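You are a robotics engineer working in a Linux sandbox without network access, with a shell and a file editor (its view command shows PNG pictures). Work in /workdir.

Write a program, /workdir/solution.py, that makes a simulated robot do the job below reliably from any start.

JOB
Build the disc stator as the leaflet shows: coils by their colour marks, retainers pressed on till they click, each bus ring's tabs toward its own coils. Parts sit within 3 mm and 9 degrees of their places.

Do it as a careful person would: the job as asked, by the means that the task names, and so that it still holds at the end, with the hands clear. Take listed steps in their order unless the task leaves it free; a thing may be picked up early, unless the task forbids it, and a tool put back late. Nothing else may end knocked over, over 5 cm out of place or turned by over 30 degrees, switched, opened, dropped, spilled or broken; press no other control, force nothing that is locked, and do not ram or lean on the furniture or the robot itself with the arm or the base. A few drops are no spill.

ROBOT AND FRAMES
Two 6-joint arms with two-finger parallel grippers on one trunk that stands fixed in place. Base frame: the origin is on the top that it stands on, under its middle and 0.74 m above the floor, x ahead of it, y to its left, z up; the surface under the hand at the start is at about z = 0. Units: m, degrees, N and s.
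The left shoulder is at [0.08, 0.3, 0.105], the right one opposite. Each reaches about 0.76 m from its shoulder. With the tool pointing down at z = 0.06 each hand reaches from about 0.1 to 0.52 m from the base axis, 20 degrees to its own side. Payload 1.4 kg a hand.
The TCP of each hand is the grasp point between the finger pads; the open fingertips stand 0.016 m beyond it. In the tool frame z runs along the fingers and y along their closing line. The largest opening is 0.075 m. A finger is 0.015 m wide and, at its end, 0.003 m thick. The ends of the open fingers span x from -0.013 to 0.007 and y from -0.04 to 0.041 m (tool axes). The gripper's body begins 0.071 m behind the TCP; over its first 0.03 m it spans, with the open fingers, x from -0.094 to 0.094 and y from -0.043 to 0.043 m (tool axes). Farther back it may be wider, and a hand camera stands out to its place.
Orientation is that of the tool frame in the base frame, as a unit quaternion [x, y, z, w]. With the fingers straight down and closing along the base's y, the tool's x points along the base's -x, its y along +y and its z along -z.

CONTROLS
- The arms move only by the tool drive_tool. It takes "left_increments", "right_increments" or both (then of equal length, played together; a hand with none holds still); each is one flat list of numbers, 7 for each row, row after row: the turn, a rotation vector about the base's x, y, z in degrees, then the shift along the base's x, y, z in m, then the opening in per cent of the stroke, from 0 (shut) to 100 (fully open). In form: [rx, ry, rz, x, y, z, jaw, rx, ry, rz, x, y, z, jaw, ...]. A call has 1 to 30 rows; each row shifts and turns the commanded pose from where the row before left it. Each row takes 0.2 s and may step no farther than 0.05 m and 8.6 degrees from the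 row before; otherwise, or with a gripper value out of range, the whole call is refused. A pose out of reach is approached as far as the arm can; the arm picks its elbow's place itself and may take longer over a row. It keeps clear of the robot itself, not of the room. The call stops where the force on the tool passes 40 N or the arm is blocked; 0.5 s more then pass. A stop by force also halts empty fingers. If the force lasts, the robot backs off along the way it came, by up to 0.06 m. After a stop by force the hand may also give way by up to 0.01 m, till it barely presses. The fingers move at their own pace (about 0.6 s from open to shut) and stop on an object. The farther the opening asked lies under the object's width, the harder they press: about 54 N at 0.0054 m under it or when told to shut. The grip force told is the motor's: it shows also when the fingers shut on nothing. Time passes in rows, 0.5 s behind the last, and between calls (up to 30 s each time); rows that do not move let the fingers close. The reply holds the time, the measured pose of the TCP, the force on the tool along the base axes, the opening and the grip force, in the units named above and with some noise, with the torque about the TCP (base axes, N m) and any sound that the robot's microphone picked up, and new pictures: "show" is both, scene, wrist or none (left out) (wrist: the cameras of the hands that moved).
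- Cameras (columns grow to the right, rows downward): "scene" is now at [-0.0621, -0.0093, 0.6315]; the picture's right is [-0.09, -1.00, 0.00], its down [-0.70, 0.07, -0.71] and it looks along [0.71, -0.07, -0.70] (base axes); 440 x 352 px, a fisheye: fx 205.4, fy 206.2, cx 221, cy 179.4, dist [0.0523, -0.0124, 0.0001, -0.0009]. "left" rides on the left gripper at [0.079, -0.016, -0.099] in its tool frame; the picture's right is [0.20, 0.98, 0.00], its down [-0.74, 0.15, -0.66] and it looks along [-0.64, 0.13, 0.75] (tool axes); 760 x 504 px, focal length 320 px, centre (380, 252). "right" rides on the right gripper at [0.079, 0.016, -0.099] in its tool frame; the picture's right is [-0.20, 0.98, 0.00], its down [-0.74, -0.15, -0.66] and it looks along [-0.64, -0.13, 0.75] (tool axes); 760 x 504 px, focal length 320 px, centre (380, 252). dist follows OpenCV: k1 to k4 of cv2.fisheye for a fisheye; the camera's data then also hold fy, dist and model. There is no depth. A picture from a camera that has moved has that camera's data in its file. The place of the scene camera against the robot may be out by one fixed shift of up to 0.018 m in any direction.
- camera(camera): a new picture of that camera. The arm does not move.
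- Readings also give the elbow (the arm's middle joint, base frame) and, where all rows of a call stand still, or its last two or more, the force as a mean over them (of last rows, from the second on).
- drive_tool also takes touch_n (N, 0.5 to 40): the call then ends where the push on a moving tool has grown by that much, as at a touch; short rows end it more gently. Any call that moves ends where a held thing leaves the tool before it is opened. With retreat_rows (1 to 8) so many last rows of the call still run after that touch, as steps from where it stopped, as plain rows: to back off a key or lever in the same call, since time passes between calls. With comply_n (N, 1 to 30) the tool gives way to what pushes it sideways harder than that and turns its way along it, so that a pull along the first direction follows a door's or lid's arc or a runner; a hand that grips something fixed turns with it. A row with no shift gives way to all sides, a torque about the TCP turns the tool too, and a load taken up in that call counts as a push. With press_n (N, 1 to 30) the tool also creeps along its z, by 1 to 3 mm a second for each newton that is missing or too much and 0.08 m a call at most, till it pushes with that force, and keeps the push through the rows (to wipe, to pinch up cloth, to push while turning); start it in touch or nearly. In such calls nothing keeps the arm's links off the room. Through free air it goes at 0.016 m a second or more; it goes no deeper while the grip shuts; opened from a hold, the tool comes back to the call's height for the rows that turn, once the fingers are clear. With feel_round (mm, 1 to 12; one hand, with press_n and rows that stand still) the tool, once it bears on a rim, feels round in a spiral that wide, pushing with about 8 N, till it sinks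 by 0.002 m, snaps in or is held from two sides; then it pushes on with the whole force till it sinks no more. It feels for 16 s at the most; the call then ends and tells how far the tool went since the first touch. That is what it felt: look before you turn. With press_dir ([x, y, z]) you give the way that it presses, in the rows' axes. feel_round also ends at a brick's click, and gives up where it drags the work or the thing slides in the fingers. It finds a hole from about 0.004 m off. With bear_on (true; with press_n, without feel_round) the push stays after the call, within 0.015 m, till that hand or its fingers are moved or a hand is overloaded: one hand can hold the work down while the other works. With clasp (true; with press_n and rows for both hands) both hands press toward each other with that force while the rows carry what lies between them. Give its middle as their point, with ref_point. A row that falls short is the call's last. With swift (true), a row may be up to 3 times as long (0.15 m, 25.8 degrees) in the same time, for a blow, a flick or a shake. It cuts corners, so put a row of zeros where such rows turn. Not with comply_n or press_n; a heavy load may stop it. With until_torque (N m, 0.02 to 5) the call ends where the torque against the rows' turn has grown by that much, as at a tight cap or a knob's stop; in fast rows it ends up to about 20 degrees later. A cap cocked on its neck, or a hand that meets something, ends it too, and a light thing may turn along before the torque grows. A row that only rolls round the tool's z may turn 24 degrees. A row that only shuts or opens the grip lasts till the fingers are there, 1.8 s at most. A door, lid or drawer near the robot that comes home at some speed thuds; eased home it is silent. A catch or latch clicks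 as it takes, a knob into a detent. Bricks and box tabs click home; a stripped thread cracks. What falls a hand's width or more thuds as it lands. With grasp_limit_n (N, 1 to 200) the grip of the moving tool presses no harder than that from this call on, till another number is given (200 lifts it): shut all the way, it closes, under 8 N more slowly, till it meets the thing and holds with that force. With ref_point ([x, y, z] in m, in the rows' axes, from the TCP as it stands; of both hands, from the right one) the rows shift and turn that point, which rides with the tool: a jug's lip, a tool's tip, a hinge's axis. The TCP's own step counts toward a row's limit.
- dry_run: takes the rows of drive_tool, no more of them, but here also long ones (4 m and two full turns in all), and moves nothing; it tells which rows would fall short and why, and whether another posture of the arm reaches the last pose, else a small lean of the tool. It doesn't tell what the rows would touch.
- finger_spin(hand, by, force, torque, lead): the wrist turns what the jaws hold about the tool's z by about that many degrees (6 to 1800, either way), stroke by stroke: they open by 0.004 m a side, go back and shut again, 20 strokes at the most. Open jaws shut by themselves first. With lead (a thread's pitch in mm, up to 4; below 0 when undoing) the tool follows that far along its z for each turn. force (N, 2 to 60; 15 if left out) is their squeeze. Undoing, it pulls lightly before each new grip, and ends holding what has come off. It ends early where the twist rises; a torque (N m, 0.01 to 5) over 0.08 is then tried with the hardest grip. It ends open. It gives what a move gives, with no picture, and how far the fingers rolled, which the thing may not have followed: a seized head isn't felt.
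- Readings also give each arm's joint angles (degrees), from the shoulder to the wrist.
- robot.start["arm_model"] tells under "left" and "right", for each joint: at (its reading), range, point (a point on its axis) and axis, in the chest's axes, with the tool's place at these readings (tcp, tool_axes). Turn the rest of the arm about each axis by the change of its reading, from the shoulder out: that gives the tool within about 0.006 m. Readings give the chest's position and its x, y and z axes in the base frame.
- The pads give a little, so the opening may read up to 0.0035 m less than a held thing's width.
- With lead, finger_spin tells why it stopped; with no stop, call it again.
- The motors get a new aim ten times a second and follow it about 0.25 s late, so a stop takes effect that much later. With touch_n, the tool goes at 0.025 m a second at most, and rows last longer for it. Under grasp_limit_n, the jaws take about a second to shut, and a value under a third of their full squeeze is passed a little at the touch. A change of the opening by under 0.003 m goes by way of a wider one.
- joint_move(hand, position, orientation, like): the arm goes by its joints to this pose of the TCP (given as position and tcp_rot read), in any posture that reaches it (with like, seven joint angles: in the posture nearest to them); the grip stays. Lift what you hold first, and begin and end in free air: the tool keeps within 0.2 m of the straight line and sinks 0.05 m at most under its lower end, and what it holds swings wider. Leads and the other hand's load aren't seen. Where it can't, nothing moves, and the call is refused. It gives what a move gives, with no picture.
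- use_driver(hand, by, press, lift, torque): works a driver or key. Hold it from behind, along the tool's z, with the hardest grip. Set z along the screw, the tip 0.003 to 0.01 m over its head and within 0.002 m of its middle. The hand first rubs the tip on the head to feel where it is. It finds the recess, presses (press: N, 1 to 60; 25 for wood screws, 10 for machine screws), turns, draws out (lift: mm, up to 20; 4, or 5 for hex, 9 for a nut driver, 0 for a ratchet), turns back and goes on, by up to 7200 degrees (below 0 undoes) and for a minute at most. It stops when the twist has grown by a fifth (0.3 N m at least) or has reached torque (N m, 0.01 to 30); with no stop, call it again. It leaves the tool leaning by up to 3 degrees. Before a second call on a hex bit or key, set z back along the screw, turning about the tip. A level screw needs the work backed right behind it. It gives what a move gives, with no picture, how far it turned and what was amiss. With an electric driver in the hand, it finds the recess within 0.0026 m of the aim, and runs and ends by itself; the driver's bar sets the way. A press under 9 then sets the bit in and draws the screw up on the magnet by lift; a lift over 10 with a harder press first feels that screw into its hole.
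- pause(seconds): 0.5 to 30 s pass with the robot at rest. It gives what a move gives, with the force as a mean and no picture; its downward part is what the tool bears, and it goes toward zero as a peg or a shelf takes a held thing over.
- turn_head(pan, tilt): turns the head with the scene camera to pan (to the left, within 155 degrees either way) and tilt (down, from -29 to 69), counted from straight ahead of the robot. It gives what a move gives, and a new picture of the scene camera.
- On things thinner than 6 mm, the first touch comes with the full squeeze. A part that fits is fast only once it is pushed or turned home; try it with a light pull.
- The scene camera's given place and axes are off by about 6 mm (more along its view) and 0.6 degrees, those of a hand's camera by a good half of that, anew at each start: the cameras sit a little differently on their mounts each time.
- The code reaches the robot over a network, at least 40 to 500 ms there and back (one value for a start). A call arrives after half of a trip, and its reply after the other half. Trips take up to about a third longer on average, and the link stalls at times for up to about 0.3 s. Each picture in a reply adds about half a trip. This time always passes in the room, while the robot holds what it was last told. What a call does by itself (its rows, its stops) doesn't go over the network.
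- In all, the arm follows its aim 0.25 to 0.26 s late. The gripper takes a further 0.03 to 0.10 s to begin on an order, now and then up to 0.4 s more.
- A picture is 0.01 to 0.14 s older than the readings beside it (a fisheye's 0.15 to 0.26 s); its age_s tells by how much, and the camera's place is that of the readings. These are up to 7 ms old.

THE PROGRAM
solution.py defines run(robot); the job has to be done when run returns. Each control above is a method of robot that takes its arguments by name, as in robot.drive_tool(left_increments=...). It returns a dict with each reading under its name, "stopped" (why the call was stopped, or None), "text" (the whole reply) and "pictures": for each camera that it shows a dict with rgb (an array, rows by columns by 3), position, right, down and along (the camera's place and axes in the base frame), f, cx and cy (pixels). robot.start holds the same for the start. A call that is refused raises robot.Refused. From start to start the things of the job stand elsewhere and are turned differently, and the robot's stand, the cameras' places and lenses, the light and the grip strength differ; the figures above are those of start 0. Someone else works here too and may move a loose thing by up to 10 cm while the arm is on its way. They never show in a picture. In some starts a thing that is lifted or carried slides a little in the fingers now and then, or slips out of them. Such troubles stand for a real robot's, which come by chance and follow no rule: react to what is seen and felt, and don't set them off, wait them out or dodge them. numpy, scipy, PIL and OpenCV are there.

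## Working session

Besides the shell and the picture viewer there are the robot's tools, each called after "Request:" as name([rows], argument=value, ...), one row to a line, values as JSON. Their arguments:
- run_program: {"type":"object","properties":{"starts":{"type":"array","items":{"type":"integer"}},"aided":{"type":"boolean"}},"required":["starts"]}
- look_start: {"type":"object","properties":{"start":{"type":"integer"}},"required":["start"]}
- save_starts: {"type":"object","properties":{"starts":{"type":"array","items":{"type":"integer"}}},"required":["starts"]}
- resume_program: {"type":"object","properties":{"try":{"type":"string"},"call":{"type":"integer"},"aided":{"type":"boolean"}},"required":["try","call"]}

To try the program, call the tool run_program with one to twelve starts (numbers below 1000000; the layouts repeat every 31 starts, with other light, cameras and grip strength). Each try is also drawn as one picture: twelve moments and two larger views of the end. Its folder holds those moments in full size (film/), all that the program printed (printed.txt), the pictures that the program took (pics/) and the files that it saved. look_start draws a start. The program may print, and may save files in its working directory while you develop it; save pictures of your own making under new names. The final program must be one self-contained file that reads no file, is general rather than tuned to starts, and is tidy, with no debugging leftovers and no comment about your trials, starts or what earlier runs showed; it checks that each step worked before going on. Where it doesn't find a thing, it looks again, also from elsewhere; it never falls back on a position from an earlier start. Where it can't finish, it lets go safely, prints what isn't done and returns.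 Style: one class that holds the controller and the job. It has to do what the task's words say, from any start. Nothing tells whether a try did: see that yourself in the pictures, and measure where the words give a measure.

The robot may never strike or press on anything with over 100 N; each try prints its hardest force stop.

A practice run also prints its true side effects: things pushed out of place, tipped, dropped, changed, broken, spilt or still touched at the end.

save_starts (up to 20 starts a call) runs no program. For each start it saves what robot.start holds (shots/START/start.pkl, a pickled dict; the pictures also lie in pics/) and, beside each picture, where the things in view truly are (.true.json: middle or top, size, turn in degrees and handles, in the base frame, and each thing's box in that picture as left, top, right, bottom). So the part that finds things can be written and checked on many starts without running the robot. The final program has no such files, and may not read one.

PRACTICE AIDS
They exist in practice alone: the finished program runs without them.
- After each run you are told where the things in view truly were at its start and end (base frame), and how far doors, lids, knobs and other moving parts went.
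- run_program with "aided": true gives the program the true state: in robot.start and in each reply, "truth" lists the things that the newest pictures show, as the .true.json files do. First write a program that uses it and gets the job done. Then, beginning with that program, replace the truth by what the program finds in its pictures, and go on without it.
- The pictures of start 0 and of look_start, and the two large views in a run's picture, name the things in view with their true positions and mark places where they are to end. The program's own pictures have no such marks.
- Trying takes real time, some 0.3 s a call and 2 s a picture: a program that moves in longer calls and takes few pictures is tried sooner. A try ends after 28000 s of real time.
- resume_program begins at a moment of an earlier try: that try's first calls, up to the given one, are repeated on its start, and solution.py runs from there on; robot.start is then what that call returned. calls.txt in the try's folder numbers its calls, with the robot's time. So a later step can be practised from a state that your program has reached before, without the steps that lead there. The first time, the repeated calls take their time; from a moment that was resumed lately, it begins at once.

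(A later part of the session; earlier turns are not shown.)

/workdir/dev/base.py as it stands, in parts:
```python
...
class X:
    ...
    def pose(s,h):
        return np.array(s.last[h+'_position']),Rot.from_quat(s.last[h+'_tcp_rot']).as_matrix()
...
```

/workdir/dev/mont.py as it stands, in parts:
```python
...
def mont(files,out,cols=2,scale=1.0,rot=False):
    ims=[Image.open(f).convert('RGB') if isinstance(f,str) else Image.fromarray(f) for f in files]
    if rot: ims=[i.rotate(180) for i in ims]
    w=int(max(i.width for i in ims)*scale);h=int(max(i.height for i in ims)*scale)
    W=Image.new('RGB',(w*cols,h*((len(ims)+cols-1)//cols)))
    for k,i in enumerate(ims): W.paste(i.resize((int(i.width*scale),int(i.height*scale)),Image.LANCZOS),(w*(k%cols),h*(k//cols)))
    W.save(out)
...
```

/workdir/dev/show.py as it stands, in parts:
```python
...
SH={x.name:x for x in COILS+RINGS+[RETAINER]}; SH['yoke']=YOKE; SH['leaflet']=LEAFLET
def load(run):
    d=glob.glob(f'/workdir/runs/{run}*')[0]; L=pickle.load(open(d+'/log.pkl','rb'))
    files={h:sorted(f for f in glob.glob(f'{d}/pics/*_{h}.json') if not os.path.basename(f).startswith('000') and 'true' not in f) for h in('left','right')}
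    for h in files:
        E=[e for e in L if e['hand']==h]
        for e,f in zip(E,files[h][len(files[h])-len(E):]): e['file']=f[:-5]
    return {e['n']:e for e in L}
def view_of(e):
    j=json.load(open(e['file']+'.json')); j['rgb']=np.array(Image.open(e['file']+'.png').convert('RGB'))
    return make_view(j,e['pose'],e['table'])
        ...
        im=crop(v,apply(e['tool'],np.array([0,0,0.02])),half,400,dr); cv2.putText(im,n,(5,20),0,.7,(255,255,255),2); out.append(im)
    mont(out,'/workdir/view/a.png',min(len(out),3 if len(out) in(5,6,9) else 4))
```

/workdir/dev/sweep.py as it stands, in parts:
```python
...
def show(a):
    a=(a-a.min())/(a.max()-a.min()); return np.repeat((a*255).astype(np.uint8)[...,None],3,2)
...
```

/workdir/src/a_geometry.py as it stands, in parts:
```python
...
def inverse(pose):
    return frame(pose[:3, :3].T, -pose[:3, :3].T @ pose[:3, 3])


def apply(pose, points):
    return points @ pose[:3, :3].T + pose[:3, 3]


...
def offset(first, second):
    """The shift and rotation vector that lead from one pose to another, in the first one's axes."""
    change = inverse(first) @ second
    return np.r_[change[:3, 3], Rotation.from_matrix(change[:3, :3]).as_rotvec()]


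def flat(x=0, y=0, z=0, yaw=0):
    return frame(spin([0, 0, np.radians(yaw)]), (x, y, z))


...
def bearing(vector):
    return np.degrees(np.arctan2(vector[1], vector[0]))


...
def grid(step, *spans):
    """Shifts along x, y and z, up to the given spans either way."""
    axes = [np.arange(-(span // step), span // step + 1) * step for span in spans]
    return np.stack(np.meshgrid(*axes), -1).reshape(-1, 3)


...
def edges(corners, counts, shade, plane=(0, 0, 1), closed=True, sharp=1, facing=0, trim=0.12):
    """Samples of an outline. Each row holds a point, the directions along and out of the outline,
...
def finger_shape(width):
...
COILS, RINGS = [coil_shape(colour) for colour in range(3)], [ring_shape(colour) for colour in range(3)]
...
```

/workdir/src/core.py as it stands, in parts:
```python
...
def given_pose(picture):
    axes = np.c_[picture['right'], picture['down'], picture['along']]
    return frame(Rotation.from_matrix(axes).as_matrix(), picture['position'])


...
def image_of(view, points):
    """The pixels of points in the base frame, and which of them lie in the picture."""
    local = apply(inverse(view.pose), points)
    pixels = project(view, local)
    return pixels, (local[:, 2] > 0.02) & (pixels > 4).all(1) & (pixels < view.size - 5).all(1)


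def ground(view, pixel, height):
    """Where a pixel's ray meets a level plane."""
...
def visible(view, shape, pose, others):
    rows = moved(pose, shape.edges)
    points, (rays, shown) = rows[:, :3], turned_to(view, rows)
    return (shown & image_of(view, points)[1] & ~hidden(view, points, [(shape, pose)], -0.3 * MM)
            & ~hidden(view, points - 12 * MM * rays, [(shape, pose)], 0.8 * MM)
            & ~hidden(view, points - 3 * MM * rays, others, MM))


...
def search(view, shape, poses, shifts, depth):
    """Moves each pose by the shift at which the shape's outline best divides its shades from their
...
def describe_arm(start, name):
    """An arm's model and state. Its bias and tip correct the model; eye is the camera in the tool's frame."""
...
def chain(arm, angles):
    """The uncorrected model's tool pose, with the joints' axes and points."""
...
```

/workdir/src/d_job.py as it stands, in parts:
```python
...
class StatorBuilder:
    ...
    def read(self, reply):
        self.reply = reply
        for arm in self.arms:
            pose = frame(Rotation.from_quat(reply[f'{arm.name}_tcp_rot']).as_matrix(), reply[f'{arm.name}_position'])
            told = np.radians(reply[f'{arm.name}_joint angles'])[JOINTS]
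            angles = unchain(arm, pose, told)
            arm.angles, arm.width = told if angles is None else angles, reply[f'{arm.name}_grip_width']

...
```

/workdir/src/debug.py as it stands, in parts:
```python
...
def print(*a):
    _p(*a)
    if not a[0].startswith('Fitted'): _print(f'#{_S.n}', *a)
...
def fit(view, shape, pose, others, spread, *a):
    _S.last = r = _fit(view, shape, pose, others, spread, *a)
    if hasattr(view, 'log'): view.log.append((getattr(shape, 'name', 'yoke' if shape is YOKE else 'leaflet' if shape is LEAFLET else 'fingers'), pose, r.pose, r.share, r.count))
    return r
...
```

```bash
cd /workdir/runs; sed -n 60,102p 015_start2/dbg.txt | cut -c1-200; echo ======; sed -n 36,110p 015_start9/dbg.txt | cut -c1-200; echo =====;  sed -n 60,86p 015_start14/dbg.txt | cut -c1-200
```

```text
#67 t=112.5 choose left red coil [396.4 395.2   1.1  53.7   0.1] pitch 0 w 0.033 cost 0.0 cpu 0.0
  #69 refind [396.1 397.2   0.8  54.2   0.3] tool [392.8 396.9  63.5 144.    0.3]
  #71 {'touch_n': 10} F [-0.1, 0.5, 0.6] z 0.0315 w 0.045  []
  #72 refind [395.6 398.3  -0.2  54.4   0.6] tool [395.6 398.1  29.6 144.2   0.5]
  #74 refind [395.7 398.2  -0.2  54.4   0.5] tool [394.7 398.3  25.7 144.7   0.1]
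  #77 held [-0.05 -0.12 -0.04  0.29 -0.12  0.11] 0.96 73 w 0.0324
#77 set down
  spot [320.  400.    0.  110.9   0. ] cpu 4.2
  #79 held [ 0.03 -0.13 -0.12 -0.04 -0.17  0.16] 0.97 74 w 0.0324
  #80 {'touch_n': 8} F [1.3, 0.8, -1.4] z 0.0382 w 0.0324  []
  #81 {'touch_n': 4} F [0.4, -0.1, 2.0] z 0.0293 w 0.0324 stopped in row 8 (left hand): TOUCH []
#84 t=142.3 choose left red coil [318.9 400.    0.9 111.1   0.1] pitch 0 w 0.033 cost 0.0 cpu 0.0
  #86 refind [319.1 400.1   0.5 111.    0.2] tool [ 317.   399.    63.7 -158.8    0.2]
  #88 {'touch_n': 10} F [-0.1, -1.3, 0.2] z 0.0318 w 0.0451  []
  #89 refind [319.8 399.7   0.1 110.8   0.4] tool [ 318.4  399.4   28.3 -159.1    0.3]
  #92 held [-0.04 -0.02 -0.13  0.35 -0.13  0.25] 0.96 74 w 0.0323
#92 set down
  spot [320.  400.    0.  111.2   0. ] cpu 3.8
  #94 held [ 0.04 -0.11 -0.04 -0.12 -0.13  0.04] 0.97 75 w 0.0323
  #95 {'touch_n': 8} F [-0.1, 0.1, -1.1] z 0.0408 w 0.0323  []
  #96 {'touch_n': 4} F [0.0, -0.7, -0.1] z 0.0314 w 0.0323 stopped in row 8 (left hand): TOUCH []
#99 t=167.4 choose left red coil [318.2 400.3   0.6 111.    0.2] pitch 0 w 0.033 cost 0.0 cpu 0.0
  #101 refind [319.2 399.5   1.1 110.8   0.1] tool [ 316.5  398.6   64.  -159.3    0. ]
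  #103 {'touch_n': 10} F [0.1, 1.0, 0.5] z 0.0318 w 0.0449  []
  #104 refind [319.6 399.7  -0.  110.7   0.4] tool [ 317.6  399.3   28.4 -159.2    0. ]
  #107 held [-0.04 -0.11 -0.07  0.46 -0.08  0.27] 0.99 76 w 0.0322
#107 set down
  spot [320.  400.    0.  111.2   0. ] cpu 3.9
  #109 held [ 0.08 -0.1  -0.12 -0.   -0.18  0.15] 0.99 76 w 0.0322
  #110 {'touch_n': 8} F [-0.9, -2.1, -1.1] z 0.0415 w 0.0322  []
  #111 {'touch_n': 4} F [-1.2, -0.1, -0.1] z 0.0316 w 0.0322 stopped in row 9 (left hand): TOUCH []
#114 t=192.6 choose left red coil [319.3 400.5   0.6 111.1   0.2] pitch 0 w 0.033 cost 0.0 cpu 0.0
  #116 refind [319.7 400.8   0.6 110.9   0.1] tool [ 317.7  399.2   63.3 -159.1    0.1]
  #118 {'touch_n': 10} F [-1.6, -1.0, 0.0] z 0.0317 w 0.045  []
  #119 refind [320.3 400.1   0.2 110.8   0.4] tool [ 319.4  400.3   28.2 -159.1    0.3]
  #122 held [-0.11  0.21 -0.31  0.34 -0.11  0.33] 0.97 75 w 0.0325
#122 set down
  spot [320.  400.    0.  111.2   0. ] cpu 4.2
Trying the red coil again: it slipped out of the fingers.
survey
  #124 {} F [0.5, -0.1, 1.0] z 0.1035 w 0.0 stopped in row 2 (left hand): the held thing left the tool; the commanded pose is now the measured one []
Stopped: the arm was held up on its way.
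Not fitted: 1 x red coil, 2 x yellow coil, 2 x blue coil, 6 x retainer, 1 x red bus ring, 1 x yellow bus ring, 1 x blue bus ring
======
    blue bus ring[ 260.8 -233.3   -1.     7.7    0.5] 
    retainer[217.4 -59.7  -0.3   3.7   0.3] 
    unknown thing[304.5 -12.1   0.    0.    0. ] 
    unknown thing[250.4  13.7   0.    0.    0. ] 
    yellow bus ring[ 155.7 -310.5    1.6   42.6    0.2] 
    retainer[103.1 -78.   -0.6   9.6   0.4] 
    retainer[ 305.3 -143.6   -0.3    4.5    0.3]
#49 t=99.0 choose left red coil [286.2 253.9   1.   30.9   0.7] pitch 0 w 0.033 cost 0.0 cpu 0.0
Trying the red coil again: it is no longer where it stood.
#52 t=108.6 choose left red coil [346.6 220.6   0.3  35.5   0.2] pitch 0 w 0.033 cost 0.0 cpu 0.0
  #54 refind [347.  220.4   1.1  35.4   0.2] tool [344.2 223.4  60.2 125.    0.3]
  #56 {'touch_n': 10} F [0.6, -0.7, -0.1] z 0.0298 w 0.0451  []
  #57 refind [346.6 220.6   0.8  35.6   0.4] tool [346.5 222.3  30.2 125.5   0.3]
  #59 refind [346.5 219.5   0.8  35.4   0.4] tool [345.9 221.   27.7 125.4   0.4]
  #62 held [-0.16 -0.26  0.32  0.31 -0.16  0.1 ] 0.97 74 w 0.0324
#62 insert left seat [51.2  0.  12.1  0.   0. ] held [ 0.2  1.5 26.3 90.1  0.1]
  #64 held [ 0.02  0.02  0.03  0.05 -0.11  0.04] 0.99 75 w 0.0324
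     yoke [321.6  81.9  -0.8  89.8   0.1] 0.99 220 ERR [ 1.81 -1.61 37.52 -0.41  0.32  0.19]
  #66 held [-0.08  0.19  0.12  0.08  0.24 -0.09] 0.93 71 w 0.0324
     yoke [321.5  81.5  -0.7  89.9   0. ] 0.99 207 ERR [ 0.27  0.3  24.84  0.24  0.01 -0.09]
  #67 {'touch_n': 6} F [-0.9, 0.7, -0.5] z 0.038 w 0.0324 stopped in row 11 (left hand): TOUCH []
  #68 held [ 0.   -0.1   0.05 -0.17 -0.05  0.06] 0.92 70 w 0.0324
     yoke [320.9  81.5  -0.6  89.8   0.2] 1.00 229 ERR [-0.18  0.98  0.16  0.08  0.04 -0.02]
     yoke [321.3  81.7  -0.1  89.8   0. ] 0.99 272 
  #71 CHECK 0.82 [-0.31  0.53 -0.24 -0.27  0.74 -0.34]
Fitted a red coil.
#71 t=136.5 choose left red coil [395.7 352.7   1.8  45.1   0.3] pitch 0 w 0.033 cost 0.0 cpu 0.0
  #73 refind [395.7 353.9   0.6  45.2   0.3] tool [395.3 355.2  64.2 135.4   0.6]
  #75 {'touch_n': 10} F [0.8, -0.4, 0.8] z 0.0282 w 0.045  []
  #76 refind [395.5 354.    0.9  45.2   0.5] tool [395.9 354.5  28.7 135.1   0.1]
  #79 held [-0.11  0.    0.02  0.38 -0.08 -0.07] 0.99 75 w 0.0321
#79 set down
  spot [170.  40.   0. 113.   0.] cpu 0.1
  #80 {} F [-1.7, -0.1, 0.0] z 0.1134 w 0.0 stopped in row 8 (left hand): the held thing left the tool; the commanded pose is now the measured one []
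Trying the red coil again: it slipped out of the fingers.
survey
  #82 look [405.1 360.1   0.    0.    0. ]
leaflet [484.5  20.8   0.    4.5   0. ] 
    yellow coil[388.3 431.9   1.1 -11.4   0.3] 
    blue coil[318.7 388.8   0.7  38.6   0.3] 
    blue coil[417.7 266.9  -0.6 160.6   0.4] 
    yellow coil[184.2 371.7   1.   -6.7   0.8] 
    retainer[376.9 -97.5   0.1  -6.9   0.1] 
    retainer[ 423.4 -125.7    0.2   -5.2    0.2] 
    retainer[422.  -73.8  -0.3  -0.5   0.2] 
    red bus ring[ 458.6 -244.1   -1.9  151.7    0.7] 
    blue bus ring[ 260.8 -233.3   -1.     7.7    0.5] 
    retainer[217.4 -59.7  -0.3   3.7   0.3] 
    yellow bus ring[ 155.7 -310.5    1.6   42.6    0.2] 
    retainer[103.1 -78.   -0.6   9.6   0.4] 
    retainer[ 305.3 -143.6   -0.3    4.5    0.3] 
    red coil[396.2 350.4   0.4  45.2   0.7]
#84 t=158.4 choose left red coil [396.2 350.4   0.4  45.2   0.7] pitch 0 w 0.033 cost 0.0 cpu 0.2
  #86 refind [396.5 350.1   1.   44.9   0.2] tool [396.7 350.6  62.7 135.5   0.1]
  #88 {'touch_n': 10} F [-0.7, 0.1, 0.2] z 0.0292 w 0.045  []
  #89 refind [396.3 350.    0.7  44.9   0.6] tool [396.3 351.4  29.7 134.8   0.3]
  #92 held [-0.13 -0.07  0.13  0.24 -0.21 -0.23] 0.99 75 w 0.0322
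#92 set down
  spot [170.  40.   0. 113.   0.] cpu 0.1
  #93 {} F [-2.1, -0.3, -1.5] z 0.1136 w 0.0 stopped in row 8 (left hand): the held thing left the tool; the commanded pose is now the measured one []
Trying the red coil again: it slipped out of the fingers.
survey
  #95 look [405.9 360.4   0.    0.    0. ]
leaflet [484.5  20.8   0.    4.5   0. ] 
    yellow coil[388.3 431.6   1.1 -11.6   0.2] 
    blue coil[318.7 388.8   0.7  38.6   0.3] 
    blue coil[417.4 266.5  -0.6 160.5   0.4] 
    yellow coil[184.2 371.7   1.   -6.7   0.8] 
    retainer[376.9 -97.5   0.1  -6.9   0.1] 
    retainer[ 423.4 -125.7    0.2   -5.2    0.2] 
    retainer[422.  -73.8  -0.3  -0.5   0.2] 
    red bus ring[ 458.6 -244.1   -1.9  151.7    0.7] 
    blue bus ring[ 260.8 -233.3   -1.     7.7    0.5] 
    retainer[217.4 -59.7  -0.3   3.7   0.3] 
    yellow bus ring[ 155.7 -310.5    1.6   42.6    0.2] 
=====
#69 set down
  spot [350.  310.    0.  -88.3   0. ] cpu 4.2
  #71 held [-0.01 -0.02  0.   -0.02  0.05  0.15] 0.91 67 w 0.0323
  #72 {'touch_n': 8} F [-0.4, -0.6, -0.2] z 0.0379 w 0.0323  []
  #73 {'touch_n': 4} F [0.2, -0.3, 1.9] z 0.0291 w 0.0323 stopped in row 8 (left hand): TOUCH []
#76 t=149.1 choose left red coil [350.8 309.9   1.  -88.4   0.2] pitch 0 w 0.033 cost 0.0 cpu 0.1
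  #78 refind [350.7 309.3   0.9 -88.9   0.3] tool [ 349.   308.7   63.6 -178.6    0.5]
  #80 {'touch_n': 10} F [0.7, 0.3, 1.9] z 0.0279 w 0.0451  []
  #81 refind [350.1 309.1   1.  -88.8   0.3] tool [ 348.8  308.7   28.8 -179.     0.2]
  #84 held [ 0.07 -0.13  0.23  0.05  0.47 -0.23] 0.89 65 w 0.0323
#84 set down
  spot [350.  310.    0.  -88.2   0. ] cpu 3.7
  #86 held [-0.    0.    0.06  0.16  0.08  0.12] 0.93 68 w 0.0323
  #87 {'touch_n': 8} F [-0.6, -0.2, -0.5] z 0.0378 w 0.0323  []
  #88 {'touch_n': 4} F [-1.9, 0.6, 0.1] z 0.0279 w 0.0323 stopped in row 8 (left hand): TOUCH []
#91 t=175.9 choose left red coil [350.4 311.1   1.1 -87.7   0.2] pitch 0 w 0.033 cost 0.0 cpu 0.1
  #93 refind [350.6 310.5   0.9 -88.1   0.3] tool [ 348.1  310.2   63.4 -177.7    0.5]
  #95 {'touch_n': 10} F [-0.9, 0.2, 0.3] z 0.0289 w 0.0451  []
  #96 refind [349.9 309.8   1.1 -88.1   0.3] tool [ 349.9  309.4   29.8 -178.3    0.4]
  #99 held [ 0.07 -0.13  0.11 -0.13  0.18 -0.02] 0.93 68 w 0.0323
#99 set down
  spot [350. 310.   0. -88.   0.] cpu 3.7
Trying the red coil again: it slipped out of the fingers.
survey
  #101 {} F [0.6, 0.2, 1.0] z 0.0989 w 0.0 stopped in row 1 (left hand): the held thing left the tool; the commanded pose is now the measured one []
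Stopped: the arm was held up on its way.
Not fitted: 1 x red coil, 2 x yellow coil, 2 x blue coil, 6 x retainer, 1 x red bus ring, 1 x yellow bus ring, 1 x blue bus ring
```

```bash
cd /workdir/runs; for r in 012_start6 013_start21 013_start6 014_start21 014_start6 015_start13; do echo == $r; grep -n -E "left the tool|Trying|Stopped|thud|Not fitted|built" $r/dbg.txt | cut -c1-200 | head -6; ls $r/pics | wc -l; done; sed -n 95,150p 015_start13/dbg.txt | cut -c1-150; cat ../dev/mont.py
```

```text
== 012_start6
94
== 013_start21
62
== 013_start6
58
== 014_start21
192
== 014_start6
114
== 015_start13
148:Stopped: no yellow coil is found.
149:Not fitted: 1 x yellow coil, 2 x blue coil, 6 x retainer, 1 x red bus ring, 1 x yellow bus ring, 1 x blue bus ring
168
     yoke [289.6 286.5   0.8  90.8   0.1] 0.97 255 ERR [ 0.57 -0.38 -0.13 -0.21  0.11 -0.7 ]
     yoke [290.8 286.2   0.8  90.7   0.1] 0.99 300 
  #114 CHECK 0.95 [ 0.4  -0.15 -0.07  0.13  0.7  -0.34]
Fitted a yellow coil.
survey
  #116 look [543.3 678.7   0.    0.    0. ]
  #118 look [ 460.3 -196.5    0.     0.     0. ]
leaflet [480.4 169.7   0.   -3.3   0. ] 
    blue coil[448.  470.7   2.3 152.1   0.4] 
    red bus ring[405.8 -55.8   2.4  42.3   1.1] 
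    retainer[231.  159.6   0.7  -0.5   0.1] 
    retainer[248.8  87.3   0.1  -0.    0. ] 
    retainer[343.5 111.7  -0.5  -0.    0.2] 
    retainer[324.   61.1  -0.7   0.    0.2] 
    retainer[403.3 139.2  -0.5  -0.    0.2] 
    retainer[425.1  84.3  -0.1  -0.    0.2] 
    yellow bus ring[ 477.7 -172.    -1.6   45.4    0.4] 
    blue bus ring[268.  -41.5   0.4 120.9   0.1] 
    unknown thing[595.2 717.2   0.    0.    0. ] 
    unknown thing[485.9 490.5   0.    0.    0. ] 
    unknown thing[355.5 722.4   0.    0.    0. ]
#121 look [289.9 492.9   0.   40.    0. ]
#124 look [360.1 300.1   0.    0.    0. ]
#126 look [137.7 589.9   0.   75.    0. ]
#128 look [289.9 107.3   0.  -40.    0. ]
#130 look [112.2   4.7   0.  -80.    0. ]
#131 {} F [-0.1, -1.5, 1.1] z 0.1177 w 0.0391 left hand out of reach, approached as far as the arm can: row 9 (row 9: the arm would meet the robot's b
#132 {} F [0.2, -1.4, -0.4] z 0.1177 w 0.0391 left hand out of reach, approached as far as the arm can: row 1 (row 1: the arm would meet the robot's b
#133 look [404.8 589.4   0.   40.    0. ]
#135 look [510.1 300.1   0.    0.    0. ]
#137 look [176.6 734.8   0.   75.    0. ]
#139 look [404.8  10.8   0.  -40.    0. ]
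#141 look [ 138.2 -143.1    0.   -80.     0. ]
#144 look [190.3 409.4   0.   40.    0. ]
#147 look [230.1 300.1   0.    0.    0. ]
#149 look [104.1 464.3   0.   75.    0. ]
#151 look [190.3 190.8   0.  -40.    0. ]
#153 look [ 89.6 132.7   0.  -80.    0. ]
#155 look [ 289.9 -492.7    0.   -40.     0. ]
#158 look [ 360.1 -299.9    0.     0.     0. ]
#160 look [ 137.7 -589.7    0.   -75.     0. ]
#162 look [ 289.9 -107.1    0.    40.     0. ]
#164 look [112.2  -4.5   0.   80.    0. ]
#167 look [ 404.8 -589.2    0.   -40.     0. ]
#170 look [ 510.1 -299.9    0.     0.     0. ]
#172 look [ 176.6 -734.6    0.   -75.     0. ]
#174 look [404.8 -10.6   0.   40.    0. ]
#176 look [138.2 143.3   0.   80.    0. ]
#179 look [ 190.3 -409.2    0.   -40.     0. ]
#182 look [ 230.1 -299.9    0.     0.     0. ]
#184 look [ 104.1 -464.1    0.   -75.     0. ]
#186 look [ 190.3 -190.6    0.    40.     0. ]
#188 look [  89.6 -132.5    0.    80.     0. ]
Stopped: no yellow coil is found.
Not fitted: 1 x yellow coil, 2 x blue coil, 6 x retainer, 1 x red bus ring, 1 x yellow bus ring, 1 x blue bus ring
cpu 13 real 345
import sys
from PIL import Image
def mont(files,out,cols=2,scale=1.0,rot=False):
    ims=[Image.open(f).convert('RGB') if isinstance(f,str) else Image.fromarray(f) for f in files]
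    if rot: ims=[i.rotate(180) for i in ims]
    w=int(max(i.width for i in ims)*scale);h=int(max(i.height for i in ims)*scale)
    W=Image.new('RGB',(w*cols,h*((len(ims)+cols-1)//cols)))
    for k,i in enumerate(ims): W.paste(i.resize((int(i.width*scale),int(i.height*scale)),Image.LANCZOS),(w*(k%cols),h*(k//cols)))
    W.save(out)
if __name__=='__main__':
    mont(sys.argv[5:],sys.argv[1],int(sys.argv[2]),float(sys.argv[3]),int(sys.argv[4]))grep: 012_start6/dbg.txt: No such file or directory
grep: 013_start21/dbg.txt: No such file or directory
grep: 013_start6/dbg.txt: No such file or directory
grep: 014_start21/dbg.txt: No such file or directory
grep: 014_start6/dbg.txt: No such file or directory
```

```bash
cd /workdir; cat > dev/full.py <<'E'
exec(open('/workdir/dev/show.py').read().split("if __name__")[0])
L=load(sys.argv[1]); out=[]
for n in sys.argv[2:]:
    plain=n.endswith('p'); e=L[int(n.strip('p'))]; v=view_of(e); F=[(finger_shape(e['width']),e['tool'])]
    print(n,os.path.basename(e['file']),[(a,round(s,2),c) for a,_,_,s,c in e['log']])
    im=v.rgb.astype(np.uint8).copy()
    for a,p,q,s,c in ([] if plain else e['log']):
        if a in SH:
            m=visible(v,SH[a],q,F)
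            if m.any():
                for u in image_of(v,apply(q,SH[a].edges[m,:3]))[0]: cv2.circle(im,tuple((u*4).round().astype(int)),3,(0,255,0) if s>.65 else (255,0,255),-1,cv2.LINE_AA,2)
    cv2.putText(im,n,(5,20),0,.7,(255,255,255),2); out.append(im)
mont(out,'/workdir/view/a.png',min(len(out),2))
E
python3 - <<'E'
import pickle
L=pickle.load(open('/workdir/runs/015_start13/log.pkl','rb')); print([e['n'] for e in L])
E
python3 dev/full.py 015_start13 118 135; grep -n "look" runs/015_start13/dbg.txt | head -12
```

```text
[5, 7, 9, 11, 13, 15, 18, 20, 22, 26, 28, 30, 32, 35, 37, 40, 43, 46, 48, 50, 52, 55, 57, 60, 62, 65, 67, 72, 74, 77, 79, 82, 84, 86, 88, 91, 93, 96, 98, 101, 103, 105, 107, 109, 111, 114, 118, 121, 124, 126, 128, 130, 133, 135, 137, 139, 141, 144, 147, 149, 151, 153, 155, 158, 160, 162, 164, 167, 170, 172, 174, 176, 179, 182, 184, 186, 188, 190]
118 141_left [('leaflet', 0, 0), ('unknown thing', 0.0, 0), ('blue coil', 0.02, 2), ('unknown thing', 0.0, 0), ('yellow coil', 0.52, 32), ('yellow coil', 0.35, 33), ('yellow bus ring', 0.24, 33), ('yellow bus ring', 0.33, 46), ('blue coil', 0.46, 19), ('blue coil', 0.41, 22), ('blue bus ring', 0.27, 20), ('blue bus ring', 0.31, 21), ('blue coil', 0.45, 49), ('blue coil', 0.37, 40), ('blue bus ring', 0.25, 36), ('blue bus ring', 0.26, 37)]
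135 160_left [('leaflet', 0, 0), ('unknown thing', 0, 0), ('blue coil', 0.81, 87), ('yellow coil', 0.98, 40), ('yellow coil', 0.16, 11), ('blue coil', 0.05, 2), ('blue coil', 0.75, 6), ('blue bus ring', 0.29, 8), ('blue bus ring', 0.33, 7)]
13:  #24 look [546.9 680.1   0.    0.    0. ]
14:  #26 look [273.  550.6   0.    0.    0. ]
15:  #28 look [458.4 483.8   0.    0.    0. ]
16:  #30 look [229.5 158.2   0.    0.    0. ]
17:  #32 look [248.5 -48.1   0.    0.    0. ]
18:  #35 look [ 460.5 -196.7    0.     0.     0. ]
100:  #116 look [543.3 678.7   0.    0.    0. ]
101:  #118 look [ 460.3 -196.5    0.     0.     0. ]
116:#121 look [289.9 492.9   0.   40.    0. ]
117:#124 look [360.1 300.1   0.    0.    0. ]
118:#126 look [137.7 589.9   0.   75.    0. ]
119:#128 look [289.9 107.3   0.  -40.    0. ]
```

View /workdir/view/a.png

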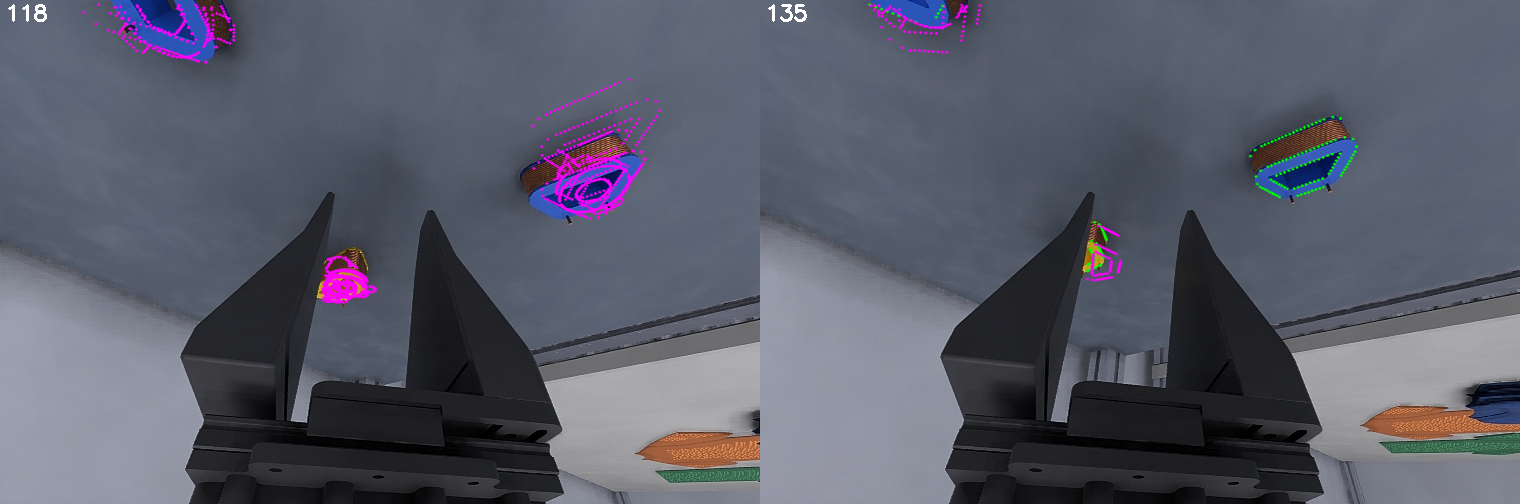

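```bash
cd /workdir; cat > /tmp/t.py <<'E'
exec(open('/workdir/dev/show.py').read().split("if __name__")[0])
for run in ('015_start13','015_start9','015_start1'):
    L=load(run); st=pickle.load(open(f"/workdir/shots/{run.split('start')[1]}/start.pkl",'rb'))
    arms={n:describe_arm(st,n) for n in('left','right')}
    ref={}
    for n,e in L.items():
        j=json.load(open(e['file']+'.json')); g=given_pose(j); eye=inverse(chain(arms[e['hand']],e['angles'])[0])@g
        ref.setdefault(e['hand'],eye); o=offset(ref[e['hand']],eye)
        if np.abs(o[:3]).max()>0.0008 or np.abs(o[3:]).max()>0.004: print(run,n,e['hand'],o[:3]*1e3,np.degrees(o[3:]),j.get('age_s'))
E
python3 /tmp/t.py | head -40; sed -n 110,122p runs/015_start13/calls.txt | cut -c1-200; ls runs/015_start13/pics | tr '\n' ' '
```

```text
015_start13 26 left [ 0.06 -0.84  0.98] [ 0.18 -0.04  0.04] 0.017
015_start13 118 left [ 0.15  0.2  -0.58] [0.29 0.05 0.08] 0.022
015_start13 162 right [0.24 1.28 0.65] [ 0.11 -0.06 -0.06] 0.021
015_start13 172 right [-0.48  0.43  0.9 ] [ 0.06 -0.07 -0.05] 0.034
015_start13 174 right [-0.04  1.42  1.08] [ 0.1   0.   -0.05] 0.038
015_start13 182 right [-0.43  0.69  0.9 ] [-0.02  0.07 -0.12] 0.033
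015_start13 186 right [-0.1   0.97  0.79] [ 0.02  0.04 -0.07] 0.029
015_start13 190 right [-1.    0.64  0.22] [ 0.06  0.1  -0.12] 0.037
015_start9 26 right [ 1.53 -0.83  0.08] [ 0.02 -0.2   0.04] 0.048
015_start9 38 left [ 0.08 -1.01 -0.34] [-0.16  0.05  0.11] 0.027
015_start9 89 left [ 0.06 -0.85 -0.16] [-0.16  0.05  0.14] 0.046
015_start9 117 left [ 0.83 -0.23 -0.02] [-0.13 -0.03  0.  ] 0.022
015_start9 159 left [ 0.33 -0.45  0.49] [-0.23 -0.04  0.13] 0.026
015_start9 187 left [ 0.61 -0.97 -0.22] [-0.19 -0.02  0.07] 0.044
015_start9 215 left [ 0.44 -0.98  0.19] [-0.12  0.08  0.1 ] 0.032
015_start9 241 left [-0.22 -0.81  0.  ] [-0.16  0.11  0.13] 0.035
015_start9 257 left [-0.12 -0.9   0.23] [-0.09  0.17  0.16] 0.014
015_start9 277 right [ 1.2  -0.21 -0.2 ] [ 0.04 -0.11  0.04] 0.03
015_start9 279 right [ 1.24 -0.16 -0.57] [ 0.02 -0.03 -0.06] 0.015
015_start9 282 right [ 1.04 -0.65 -0.3 ] [-0.01 -0.01  0.06] 0.028
015_start9 287 right [ 1.1   0.02 -0.28] [ 0.04 -0.05 -0.03] 0.037
015_start9 302 right [ 1.   -0.28 -0.24] [-0.01 -0.16 -0.02] 0.038
015_start9 307 right [ 1.13 -0.43 -0.16] [ 0.   -0.11  0.08] 0.037
015_start9 310 right [ 0.94 -0.19 -0.37] [ 0.   -0.07 -0.04] 0.027
015_start9 312 right [ 1.35 -0.49 -0.58] [ 0.04 -0.08  0.09] 0.023
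015_start9 314 right [ 1.39 -0.4  -0.69] [ 0.1  -0.09  0.07] 0.043
015_start9 316 right [ 1.35 -0.84 -0.89] [-0.01 -0.12  0.1 ] 0.017
015_start9 318 right [ 1.37 -0.6  -0.8 ] [ 0.01 -0.08  0.07] 0.03
015_start9 320 right [ 1.09 -1.02 -0.2 ] [-0.01 -0.14  0.07] 0.045
015_start9 322 right [ 1.03 -0.7  -0.82] [ 0.05 -0.03  0.01] 0.041
015_start9 324 right [ 1.27 -0.68 -0.73] [ 0.07 -0.11 -0.06] 0.035
015_start9 326 right [ 1.09 -0.95 -0.9 ] [-0.02 -0.05  0.08] 0.037
015_start9 329 right [ 1.23 -0.2  -1.72] [0.03 0.09 0.04] 0.015
015_start9 331 right [ 0.61 -1.17 -1.04] [-0.03 -0.03  0.02] 0.029
015_start9 333 right [ 1.   -0.55  0.03] [ 0.07 -0.14 -0.01] 0.048
015_start9 336 right [ 1.21 -0.12 -0.52] [ 0.09 -0.07  0.07] 0.035
015_start9 338 right [ 0.94 -0.31 -0.14] [ 0.05 -0.08  0.04] 0.043
015_start9 341 right [ 0.91 -0.1  -0.24] [ 0.06 -0.11  0.04] 0.022
015_start9 343 right [ 1.22 -0.53 -0.8 ] [-0.08 -0.17  0.09] 0.029
015_start9 346 right [ 1.22 -0.19 -0.21] [-0.01 -0.17  0.04] 0.038
110 169.0 s drive_tool
111 169.1 s camera
112 170.5 s drive_tool
113 172.3 s drive_tool
114 172.3 s camera
115 174.8 s drive_tool
116 175.8 s turn_head
117 178.3 s drive_tool
118 178.3 s camera
119 181.0 s drive_tool
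120 184.0 s drive_tool
121 184.0 s camera
122 187.1 s drive_tool
000_left.json 000_left.png 000_right.json 000_right.png 000_scene.json 000_scene.png 003_scene.json 003_scene.png 005_left.json 005_left.png 008_left.json 008_left.png 010_left.json 010_left.png 013_left.json 013_left.png 015_left.json 015_left.png 018_left.json 018_left.png 022_right.json 022_right.png 024_right.json 024_right.png 027_right.json 027_right.png 030_scene.json 030_scene.png 032_left.json 032_left.png 034_left.json 034_left.png 037_left.json 037_left.png 039_left.json 039_left.png 043_right.json 043_right.png 046_right.json 046_right.png 049_left.json 049_left.png 053_left.json 053_left.png 057_left.json 057_left.png 059_left.json 059_left.png 061_left.json 061_left.png 064_left.json 064_left.png 068_left.json 068_left.png 070_left.json 070_left.png 074_left.json 074_left.png 076_left.json 076_left.png 080_left.json 080_left.png 082_left.json 082_left.png 088_left.json 088_left.png 091_left.json 091_left.png 094_left.json 094_left.png 096_left.json 096_left.png 100_left.json 100_left.png 102_left.json 102_left.png 105_left.json 105_left.png 107_left.json 107_left.png 110_left.json 110_left.png 113_left.json 113_left.png 116_left.json 116_left.png 118_left.json 118_left.png 122_left.json 122_left.png 124_left.json 124_left.png 126_left.json 126_left.png 128_left.json 128_left.png 131_left.json 131_left.png 133_left.json 133_left.png 136_left.json 136_left.png 139_scene.json 139_scene.png 141_left.json 141_left.png 144_right.json 144_right.png 148_left.json 148_left.png 150_left.json 150_left.png 152_left.json 152_left.png 155_left.json 155_left.png 158_left.json 158_left.png 160_left.json 160_left.png 163_left.json 163_left.png 165_left.json 165_left.png 167_left.json 167_left.png 171_right.json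 171_right.png 174_left.json 174_left.png 177_left.json 177_left.png 179_left.json 179_left.png 181_left.json 181_left.png 183_left.json 183_left.png 187_right.json 187_right.png 189_right.json 189_right.png 191_right.json 191_right.png 193_right.json 193_right.png 197_left.json 197_left.png 201_right.json 201_right.png 203_right.json 203_right.png 205_right.json 205_right.png 207_right.json 207_right.png 211_left.json 211_left.png 214_right.json 214_right.png 216_right.json 216_right.png 219_right.json 219_right.png 221_right.json 221_right.png 223_right.json 223_right.png 
```

```bash
cd /workdir; cat > /tmp/t.py <<'E'
exec(open('/workdir/dev/show.py').read().split("if __name__")[0])
L=load('015_start13')
W=lambda T:np.r_[T[:3, 3] * 1e3, bearing(T[:2, 0]), np.degrees(np.arccos(min(1, abs(T[2, 2]))))].round(1)
for n in (26,28,30,118,135):
    e=L[n]; print(n,e['file'][-8:],W(e['tool']),np.degrees(e['angles']))
    for a,p,q,s,c in e['log']: print('    ',a,W(p),W(q),round(s,2),c)
print(open('/workdir/runs/015_start13/pics/141_left.json').read())
print(open('/workdir/runs/015_start13/pics/160_left.json').read())
E
python3 /tmp/t.py; head -14 runs/015_start13/dbg.txt; python3 -c "
import json;d=json.load(open('/workdir/shots/13/pics/000_scene.true.json'));print(d)" | cut -c1-1500
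```

```text
26 032_left [ 429.2  588.6  111.4 -141.8   12.8] [-38.01  48.96  36.21  75.74  87.63  -0.96]
     leaflet [487.6 172.2   0.   -4.    0. ] [487.6 172.2   0.   -4.    0. ] 0 0
     yellow coil [ 612.2  716.2    0.  -150.     0. ] [ 611.6  714.2    0.4 -154.2    0.2] 0.36 39
     yellow coil [608.2 710.2   0.  -90.    0. ] [605.5 712.9   0.1 -84.6   0.2] 0.48 57
     yellow bus ring [606.2 734.2   0.   75.    0. ] [607.2 736.2  -0.1  79.2   0.3] 0.3 44
     yellow bus ring [604.2 734.2   0.   15.    0. ] [606.8 735.9  -0.2  10.7   0.2] 0.25 36
     blue coil [475.7 484.3   0.  150.    0. ] [476.2 482.4   0.1 151.2   0.1] 0.44 19
     blue coil [475.7 484.3   0.  -75.    0. ] [472.8 485.5  -0.2 -80.    0.1] 0.2 9
     blue bus ring [489.7 482.3   0.  120.    0. ] [489.3 481.9  -0.2 120.6   0.1] 0.33 22
     blue bus ring [489.7 484.3   0.  165.    0. ] [489.2 482.6  -0.4 173.5   0.2] 0.29 21
     blue coil [349.8 722.8   0.  150.    0. ] [349.1 720.8   0.3 146.    0.1] 0.27 29
     blue coil [363.8 714.8   0.  -90.    0. ] [363.7 714.5   0.6 -88.    0.2] 0.27 29
     blue bus ring [351.8 740.8   0.  105.    0. ] [351.3 740.3   0.  105.2   0.1] 0.24 35
     blue bus ring [351.8 740.8   0.   75.    0. ] [351.4 739.4   0.4  70.4   0.2] 0.2 29
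28 034_left [ 272.3  550.1  110.5 -131.     0.6] [-49.36  22.96  79.47  71.62  88.06  -1.52]
     leaflet [487.6 172.2   0.   -4.    0. ] [487.6 172.2   0.   -4.    0. ] 0 0
     unknown thing [489.7 490.3   0.    0.    0. ] [489.7 490.3   0.    0.    0. ] 0.0 0
     unknown thing [355.8 728.8   0.    0.    0. ] [355.8 728.8   0.    0.    0. ] 0.0 0
     red coil [325.1 445.6   0.  135.    0. ] [326.2 445.2  -0.1 137.1   0.5] 0.82 49
     red coil [331.1 451.6   0.  -45.    0. ] [331.8 451.3  -0.2 -42.9   0.4] 0.44 30
     red bus ring [335.1 449.6   0.   15.    0. ] [334.9 450.3   0.7  16.7   0.3] 0.13 13
     red bus ring [335.1 447.6   0.    0.    0. ] [333.9 448.9   0.4   3.8   0.2] 0.17 16
     red coil [269.2 535.4   0.  180.    0. ] [270.6 535.7  -0.5 176.9   0.5] 0.88 92
     red coil [271.2 533.4   0.  165.    0. ] [270.5 535.7  -0.5 176.9   0.5] 0.88 91
     red bus ring [269.2 533.4   0.   75.    0. ] [269.9 534.4  -0.   70.3   0. ] 0.19 25
     red bus ring [269.2 533.4   0.   15.    0. ] [269.  532.5   0.   21.5   0.1] 0.2 27
     blue coil [437.7 465.3   0.  150.    0. ] [438.9 465.8  -2.1 151.7   1. ] 0.98 106
     blue coil [437.7 467.3   0.  165.    0. ] [438.9 465.7  -2.1 151.7   1. ] 0.98 106
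     blue bus ring [447.7 461.3   0.  105.    0. ] [448.9 462.5   0.1  99.5   0. ] 0.19 28
     blue bus ring [447.7 461.3   0.  120.    0. ] [449.1 461.7  -0.1 125.    0.2] 0.16 24
     blue coil [ 340.2  672.     0.  -105.     0. ] [339.4 672.   -0.7 -99.    0.5] 0.77 82
     blue coil [338.2 672.    0.  -90.    0. ] [339.3 671.9  -0.5 -98.9   0.5] 0.78 83
     blue bus ring [342.2 684.    0.  135.    0. ] [344.4 686.2   0.2 126.1   0.3] 0.3 44
     blue bus ring [342.2 684.    0.  120.    0. ] [344.7 686.4   0.1 122.1   0.2] 0.32 46
30 037_left [ 456.7  482.4  109.  -154.8   11.7] [-24.86  38.42  55.08  68.49  87.17  -0.81]
     leaflet [487.6 172.2   0.   -4.    0. ] [494.1 171.7   0.   -4.6   0. ] 0.12 1
     blue coil [438.9 465.8   0.  151.7   0. ] [440.2 462.5  -0.  151.5   0. ] 0.1 10
     blue coil [448.2 470.2   0.  150.    0. ] [448.  470.7   2.3 152.1   0.4] 0.74 87
     blue coil [448.2 468.2   0.  135.    0. ] [448.  470.7   2.3 152.    0.4] 0.74 86
     blue bus ring [450.2 472.2   0.   45.    0. ] [451.6 472.9  -0.5  36.5   0.1] 0.15 21
     blue bus ring [456.2 484.2   0.   60.    0. ] [456.3 483.4  -0.   59.5   0.1] 0.19 27
     blue coil [347.5 687.2   0.   30.    0. ] [349.  688.4   0.2  22.8   0.1] 0.74 29
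     blue coil [ 351.5  683.2    0.  -135.     0. ] [ 352.   683.1   -0.  -140.6    0.1] 0.4 19
     blue bus ring [347.5 703.2   0.  135.    0. ] [346.9 704.6   0.  134.4   0. ] 0.32 12
     blue bus ring [347.5 703.2   0.   45.    0. ] [346.7 703.9   0.1  44.8   0.1] 0.33 13
118 141_left [ 427.2  587.7  109.7 -141.3   12.5] [-38.07  48.16  38.05  74.92  87.76  -0.57]
     leaflet [480.4 169.7   0.   -3.3   0. ] [480.4 169.7   0.   -3.3   0. ] 0 0
     unknown thing [606.2 724.2   0.    0.    0. ] [606.2 724.2   0.    0.    0. ] 0.0 0
     blue coil [342.5 677.    0.  -98.2   0. ] [342.6 677.   -0.  -98.3   0. ] 0.02 2
     unknown thing [494.8 643.    0.    0.    0. ] [494.8 643.    0.    0.    0. ] 0.0 0
     yellow coil [595.2 705.2   0.  135.    0. ] [595.4 703.5  -0.2 135.5   0.3] 0.52 32
     yellow coil [599.2 709.2   0.  -60.    0. ] [592.6 710.2  -0.3 -65.3   0.1] 0.35 33
     yellow bus ring [599.2 727.2   0.   90.    0. ] [600.  724.9   0.9  92.9   0.4] 0.24 33
     yellow bus ring [593.2 725.2   0.  120.    0. ] [596.3 725.2   0.5 118.4   0.5] 0.33 46
     blue coil [471.9 484.5   0.  150.    0. ] [472.5 481.7   0.  150.8   0.1] 0.46 19
     blue coil [477.9 482.5   0.   30.    0. ] [478.8 481.8   0.   30.9   0.1] 0.41 22
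     blue bus ring [483.9 484.5   0.  165.    0. ] [485.3 483.2  -0.4 172.6   0.3] 0.27 20
     blue bus ring [483.9 484.5   0.  120.    0. ] [484.5 483.3  -0.  119.9   0.1] 0.31 21
     blue coil [353.5 710.4   0.  -90.    0. ] [352.7 708.    1.  -95.6   0.8] 0.45 49
     blue coil [351.5 716.4   0.  150.    0. ] [350.  714.8   0.2 144.6   0.4] 0.37 40
     blue bus ring [351.5 734.4   0.  105.    0. ] [352.2 732.3   0.4 108.    0.5] 0.25 36
     blue bus ring [353.5 734.4   0.   90.    0. ] [352.  732.3   0.3  92.3   0.4] 0.26 37
135 160_left [ 404.6  589.5  110.8 -139.2   12.5] [-39.88  41.74  49.11  70.3   88.25  -0.25]
     leaflet [488.2 169.1   0.   -5.2   0. ] [488.2 169.1   0.   -5.2   0. ] 0 0
     unknown thing [595.2 717.2   0.    0.    0. ] [595.2 717.2   0.    0.    0. ] 0 0
     blue coil [347.  678.5   0.  -98.    0. ] [346.1 680.9   2.8 -95.8   0.1] 0.81 87
     yellow coil [537.5 668.9   0.  -90.    0. ] [538.  667.6   0.6 -88.3   0.5] 0.98 40
     yellow coil [523.5 680.9   0.  -45.    0. ] [527.7 685.1   0.3 -47.2   0. ] 0.16 11
     blue coil [450.6 486.8   0.  -75.    0. ] [450.  489.   -0.1 -69.6   0. ] 0.05 2
     blue coil [ 454.6  474.8    0.  -135.     0. ] [ 453.9  474.1   -0.  -148.3    0. ] 0.75 6
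     blue bus ring [454.6 480.8   0.    0.    0. ] [454.5 479.1   0.   -0.    0. ] 0.29 8
     blue bus ring [454.6 480.8   0.  165.    0. ] [454.7 478.9   0.  165.    0. ] 0.33 7
{"position": [0.3744, 0.524, 0.185], "right": [-0.7385, 0.6671, -0.0987], "down": [0.2831, 0.4396, 0.8525], "along": [0.6119, 0.6015, -0.5134], "f": 320.3, "cx": 380.0, "cy": 252.0, "age_s": 0.022}
{"position": [0.3558, 0.5243, 0.186], "right": [-0.7643, 0.6379, -0.0943], "down": [0.2646, 0.4438, 0.8561], "along": [0.5879, 0.6294, -0.5081], "f": 320.3, "cx": 380.0, "cy": 252.0, "age_s": 0.025}
camera left [ 0.37  1.39  2.83 -0.01 -0.06 -0.18] 0.9482758620689655
camera right [ 2.02 -0.4   6.21  0.18 -0.01  0.08] 1.0
adjust left 1 share 1.00 371 rms 0.09 [0.03 0.56 0.48 4.93 2.34 0.01] [ 0.14  0.08 -1.23 -0.06  0.14  0.  ] [297.7 287.3   0.   89.4   0. ]
adjust left 2 share 1.00 303 rms 0.31 [ 0.04 -0.04  1.27  5.35  2.27  0.41] [-1.3   1.83 -1.03 -0.1  -0.41 -0.07] [294.  288.9   0.   89.9   0. ]
adjust left 3 share 1.00 349 rms 1.06 [0.04 0.24 1.33 5.01 2.21 2.05] [ 0.55  0.42 -2.69  0.06 -0.37 -0.07] [293.5 286.3   0.   91.7   0. ]
adjust left 4 share 0.99 305 rms 1.04 [0.04 0.01 1.84 4.74 2.47 1.08] [ 0.52 -0.24 -4.07  0.21 -0.26 -0.04] [293.  286.9   0.   90.6   0. ]
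adjust left 5 share 1.00 355 rms 1.05 [ 0.04 -0.02  2.24  4.27  2.53  0.99] [ 0.51  0.13 -5.69  0.16 -0.18 -0.04] [293.  287.2   0.   90.5   0. ]
adjust left 6 share 1.00 293 rms 0.96 [ 0.04 -0.13  2.37  4.25  2.51  1.13] [ 0.53  0.15 -5.94  0.17 -0.16 -0.05] [292.6 287.2   0.   90.7   0. ]
adjust right 1 share 0.95 253 rms 0.34 [ 4.69 -0.23 -0.15 -1.98  2.13  1.26] [ 2.33  2.31  1.07  0.09 -0.19 -0.04] [293.9 287.7   0.   91.5   0. ]
adjust right 2 share 0.93 222 rms 0.39 [ 4.15 -0.35  0.17 -2.15  1.61 -0.44] [ 3.11  2.78  0.24  0.11 -0.24 -0.09] [294.2 287.8   0.   92.8   0. ]
adjust right 3 share 0.94 301 rms 0.46 [ 4.04 -0.01 -0.02 -2.    1.12 -1.45] [ 2.19 -0.16 -1.2   0.23 -0.59 -0.03] [294.8 288.7   0.   93.5   0. ]
survey
  #24 look [546.9 680.1   0.    0.    0. ]
  #26 look [273.  550.6   0.    0.    0. ]
{'time_s': 0.0, 'things': [{'name': 'red coil', 'centre': [0.359, 0.441, 0.016], 'size': [0.033, 0.057, 0.031], 'yaw': 136.0, 'tilt': 0, 'foot_top_z': [0.0, 0.031]}, {'name': 'yellow coil', 'centre': [0.139, 0.447, 0.016], 'size': [0.033, 0.057, 0.031], 'yaw': 30.0, 'tilt': 0, 'foot_top_z': [0.0, 0.031], 'box': [156, 245, 174, 258]}, {'name': 'blue coil', 'centre': [0.374, 0.669, 0.016], 'size': [0.033, 0.057, 0.031], 'yaw': -99.0, 'tilt': 0, 'foot_top_z': [0.0, 0.031], 'box': [160, 186, 172, 197]}, {'name': 'blue coil', 'centre': [0.473, 0.46, 0.016], 'size': [0.033, 0.057, 0.031], 'yaw': 151.0, 'tilt': 0, 'foot_top_z': [0.0, 0.031]}, {'name': 'red coil', 'centre': [0.303, 0.532, 0.016], 'size': [0.033, 0.057, 0.031], 'yaw': 176.0, 'tilt': 0, 'foot_top_z': [0.0, 0.031], 'box': [170, 206, 183, 220]}, {'name': 'yellow coil', 'centre': [0.562, 0.652, 0.016], 'size': [0.033, 0.057, 0.031], 'yaw': -89.0, 'tilt': 0, 'foot_top_z': [0.0, 0.031]}, {'name': 'red bus ring',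 'centre': [0.424, -0.06, 0.004], 'size': [0.066, 0.044, 0.008], 'yaw': -139.0, 'tilt': 0, 'foot_top_z': [0.0, 0.008], 'box': [320, 248, 334, 266]}, {'name': 'yellow bus ring', 'centre': [0.479, -0.194, 0.004], 'size': [0.066, 0.044, 0.008], 'yaw': 42.0, 'tilt': 0, 'foot_top_z': [0.0, 0.008], 'box': [354, 249, 369, 267]}, {'name': 'blue bus ring', 'centre': [0.276, -0.047, 0.004], 'size': [0.066, 0.044, 0.008], 'yaw': 117.0, 'tilt': 0, 'foot_top_z': [0.0, 0.008], 'box': [302, 281, 324, 298]}, {'name': 'coil retainer'
```

```bash
cd /workdir; cat > /tmp/t.py <<'E'
exec(open('/workdir/dev/show.py').read().split("if __name__")[0])
L=load('015_start13')
W=lambda T:np.r_[T[:3, 3] * 1e3, bearing(T[:2, 0]), np.degrees(np.arccos(min(1, abs(T[2, 2]))))].round(1)
for n,pxs in ((26,[]),(118,[(583,188),(340,288),(170,20)]),(135,[(545,165),(335,262)])):
    e=L[n]; v=view_of(e); j=json.load(open(e['file']+'.json')); print(n,v.pose[:3,3],v.pose[:3,2],j['position'],j['along'])
    for p in pxs: print(ground(v,np.array(p,float),0.023)*1e3)
    for po in (flat(.342,.677,0,-98),flat(.448,.47,0,152)):
        g=search(v,COILS[2],[po],grid(.003,.06,.06,.03),.002)[0]
        f=fit(v,COILS[2],g[1],[(finger_shape(e['width']),e['tool'])],(10,10,10,5,5,10)); print('  ',round(g[0],2),W(f.pose),f.share,f.count)
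E
python3 /tmp/t.py
```

```text
26 [0.36 0.52 0.19] [ 0.54  0.59 -0.59] [0.3762, 0.5256, 0.1846] [0.6202, 0.5975, -0.5082]
   0.89 [360.8 689.1  26.3 -97.7   4.5] 0.981651376146789 107
   0.54 [481.5 481.8  -5.9 151.    3.1] 0.5 23
118 [0.36 0.52 0.19] [ 0.54  0.6  -0.6 ] [0.3744, 0.524, 0.185] [0.6119, 0.6015, -0.5134]
[357.36 708.72  23.  ]
[585.65 707.25  23.  ]
[475.62 491.15  23.  ]
   0.91 [360.1 688.3  22.  -97.7   4.1] 0.981651376146789 107
   0.55 [480.8 481.2 -10.2 150.9   3.5] 0.5217391304347826 24
135 [0.34 0.51 0.19] [ 0.51  0.62 -0.6 ] [0.3558, 0.5243, 0.186] [0.5879, 0.6294, -0.5081]
[344.34 676.38  23.  ]
[529.82 678.87  23.  ]
   0.96 [346.4 677.3   6.4 -98.1   0.7] 0.9814814814814815 106
   0.34 [466.6 468.6 -24.5 151.8   1. ] 0.75 12
```

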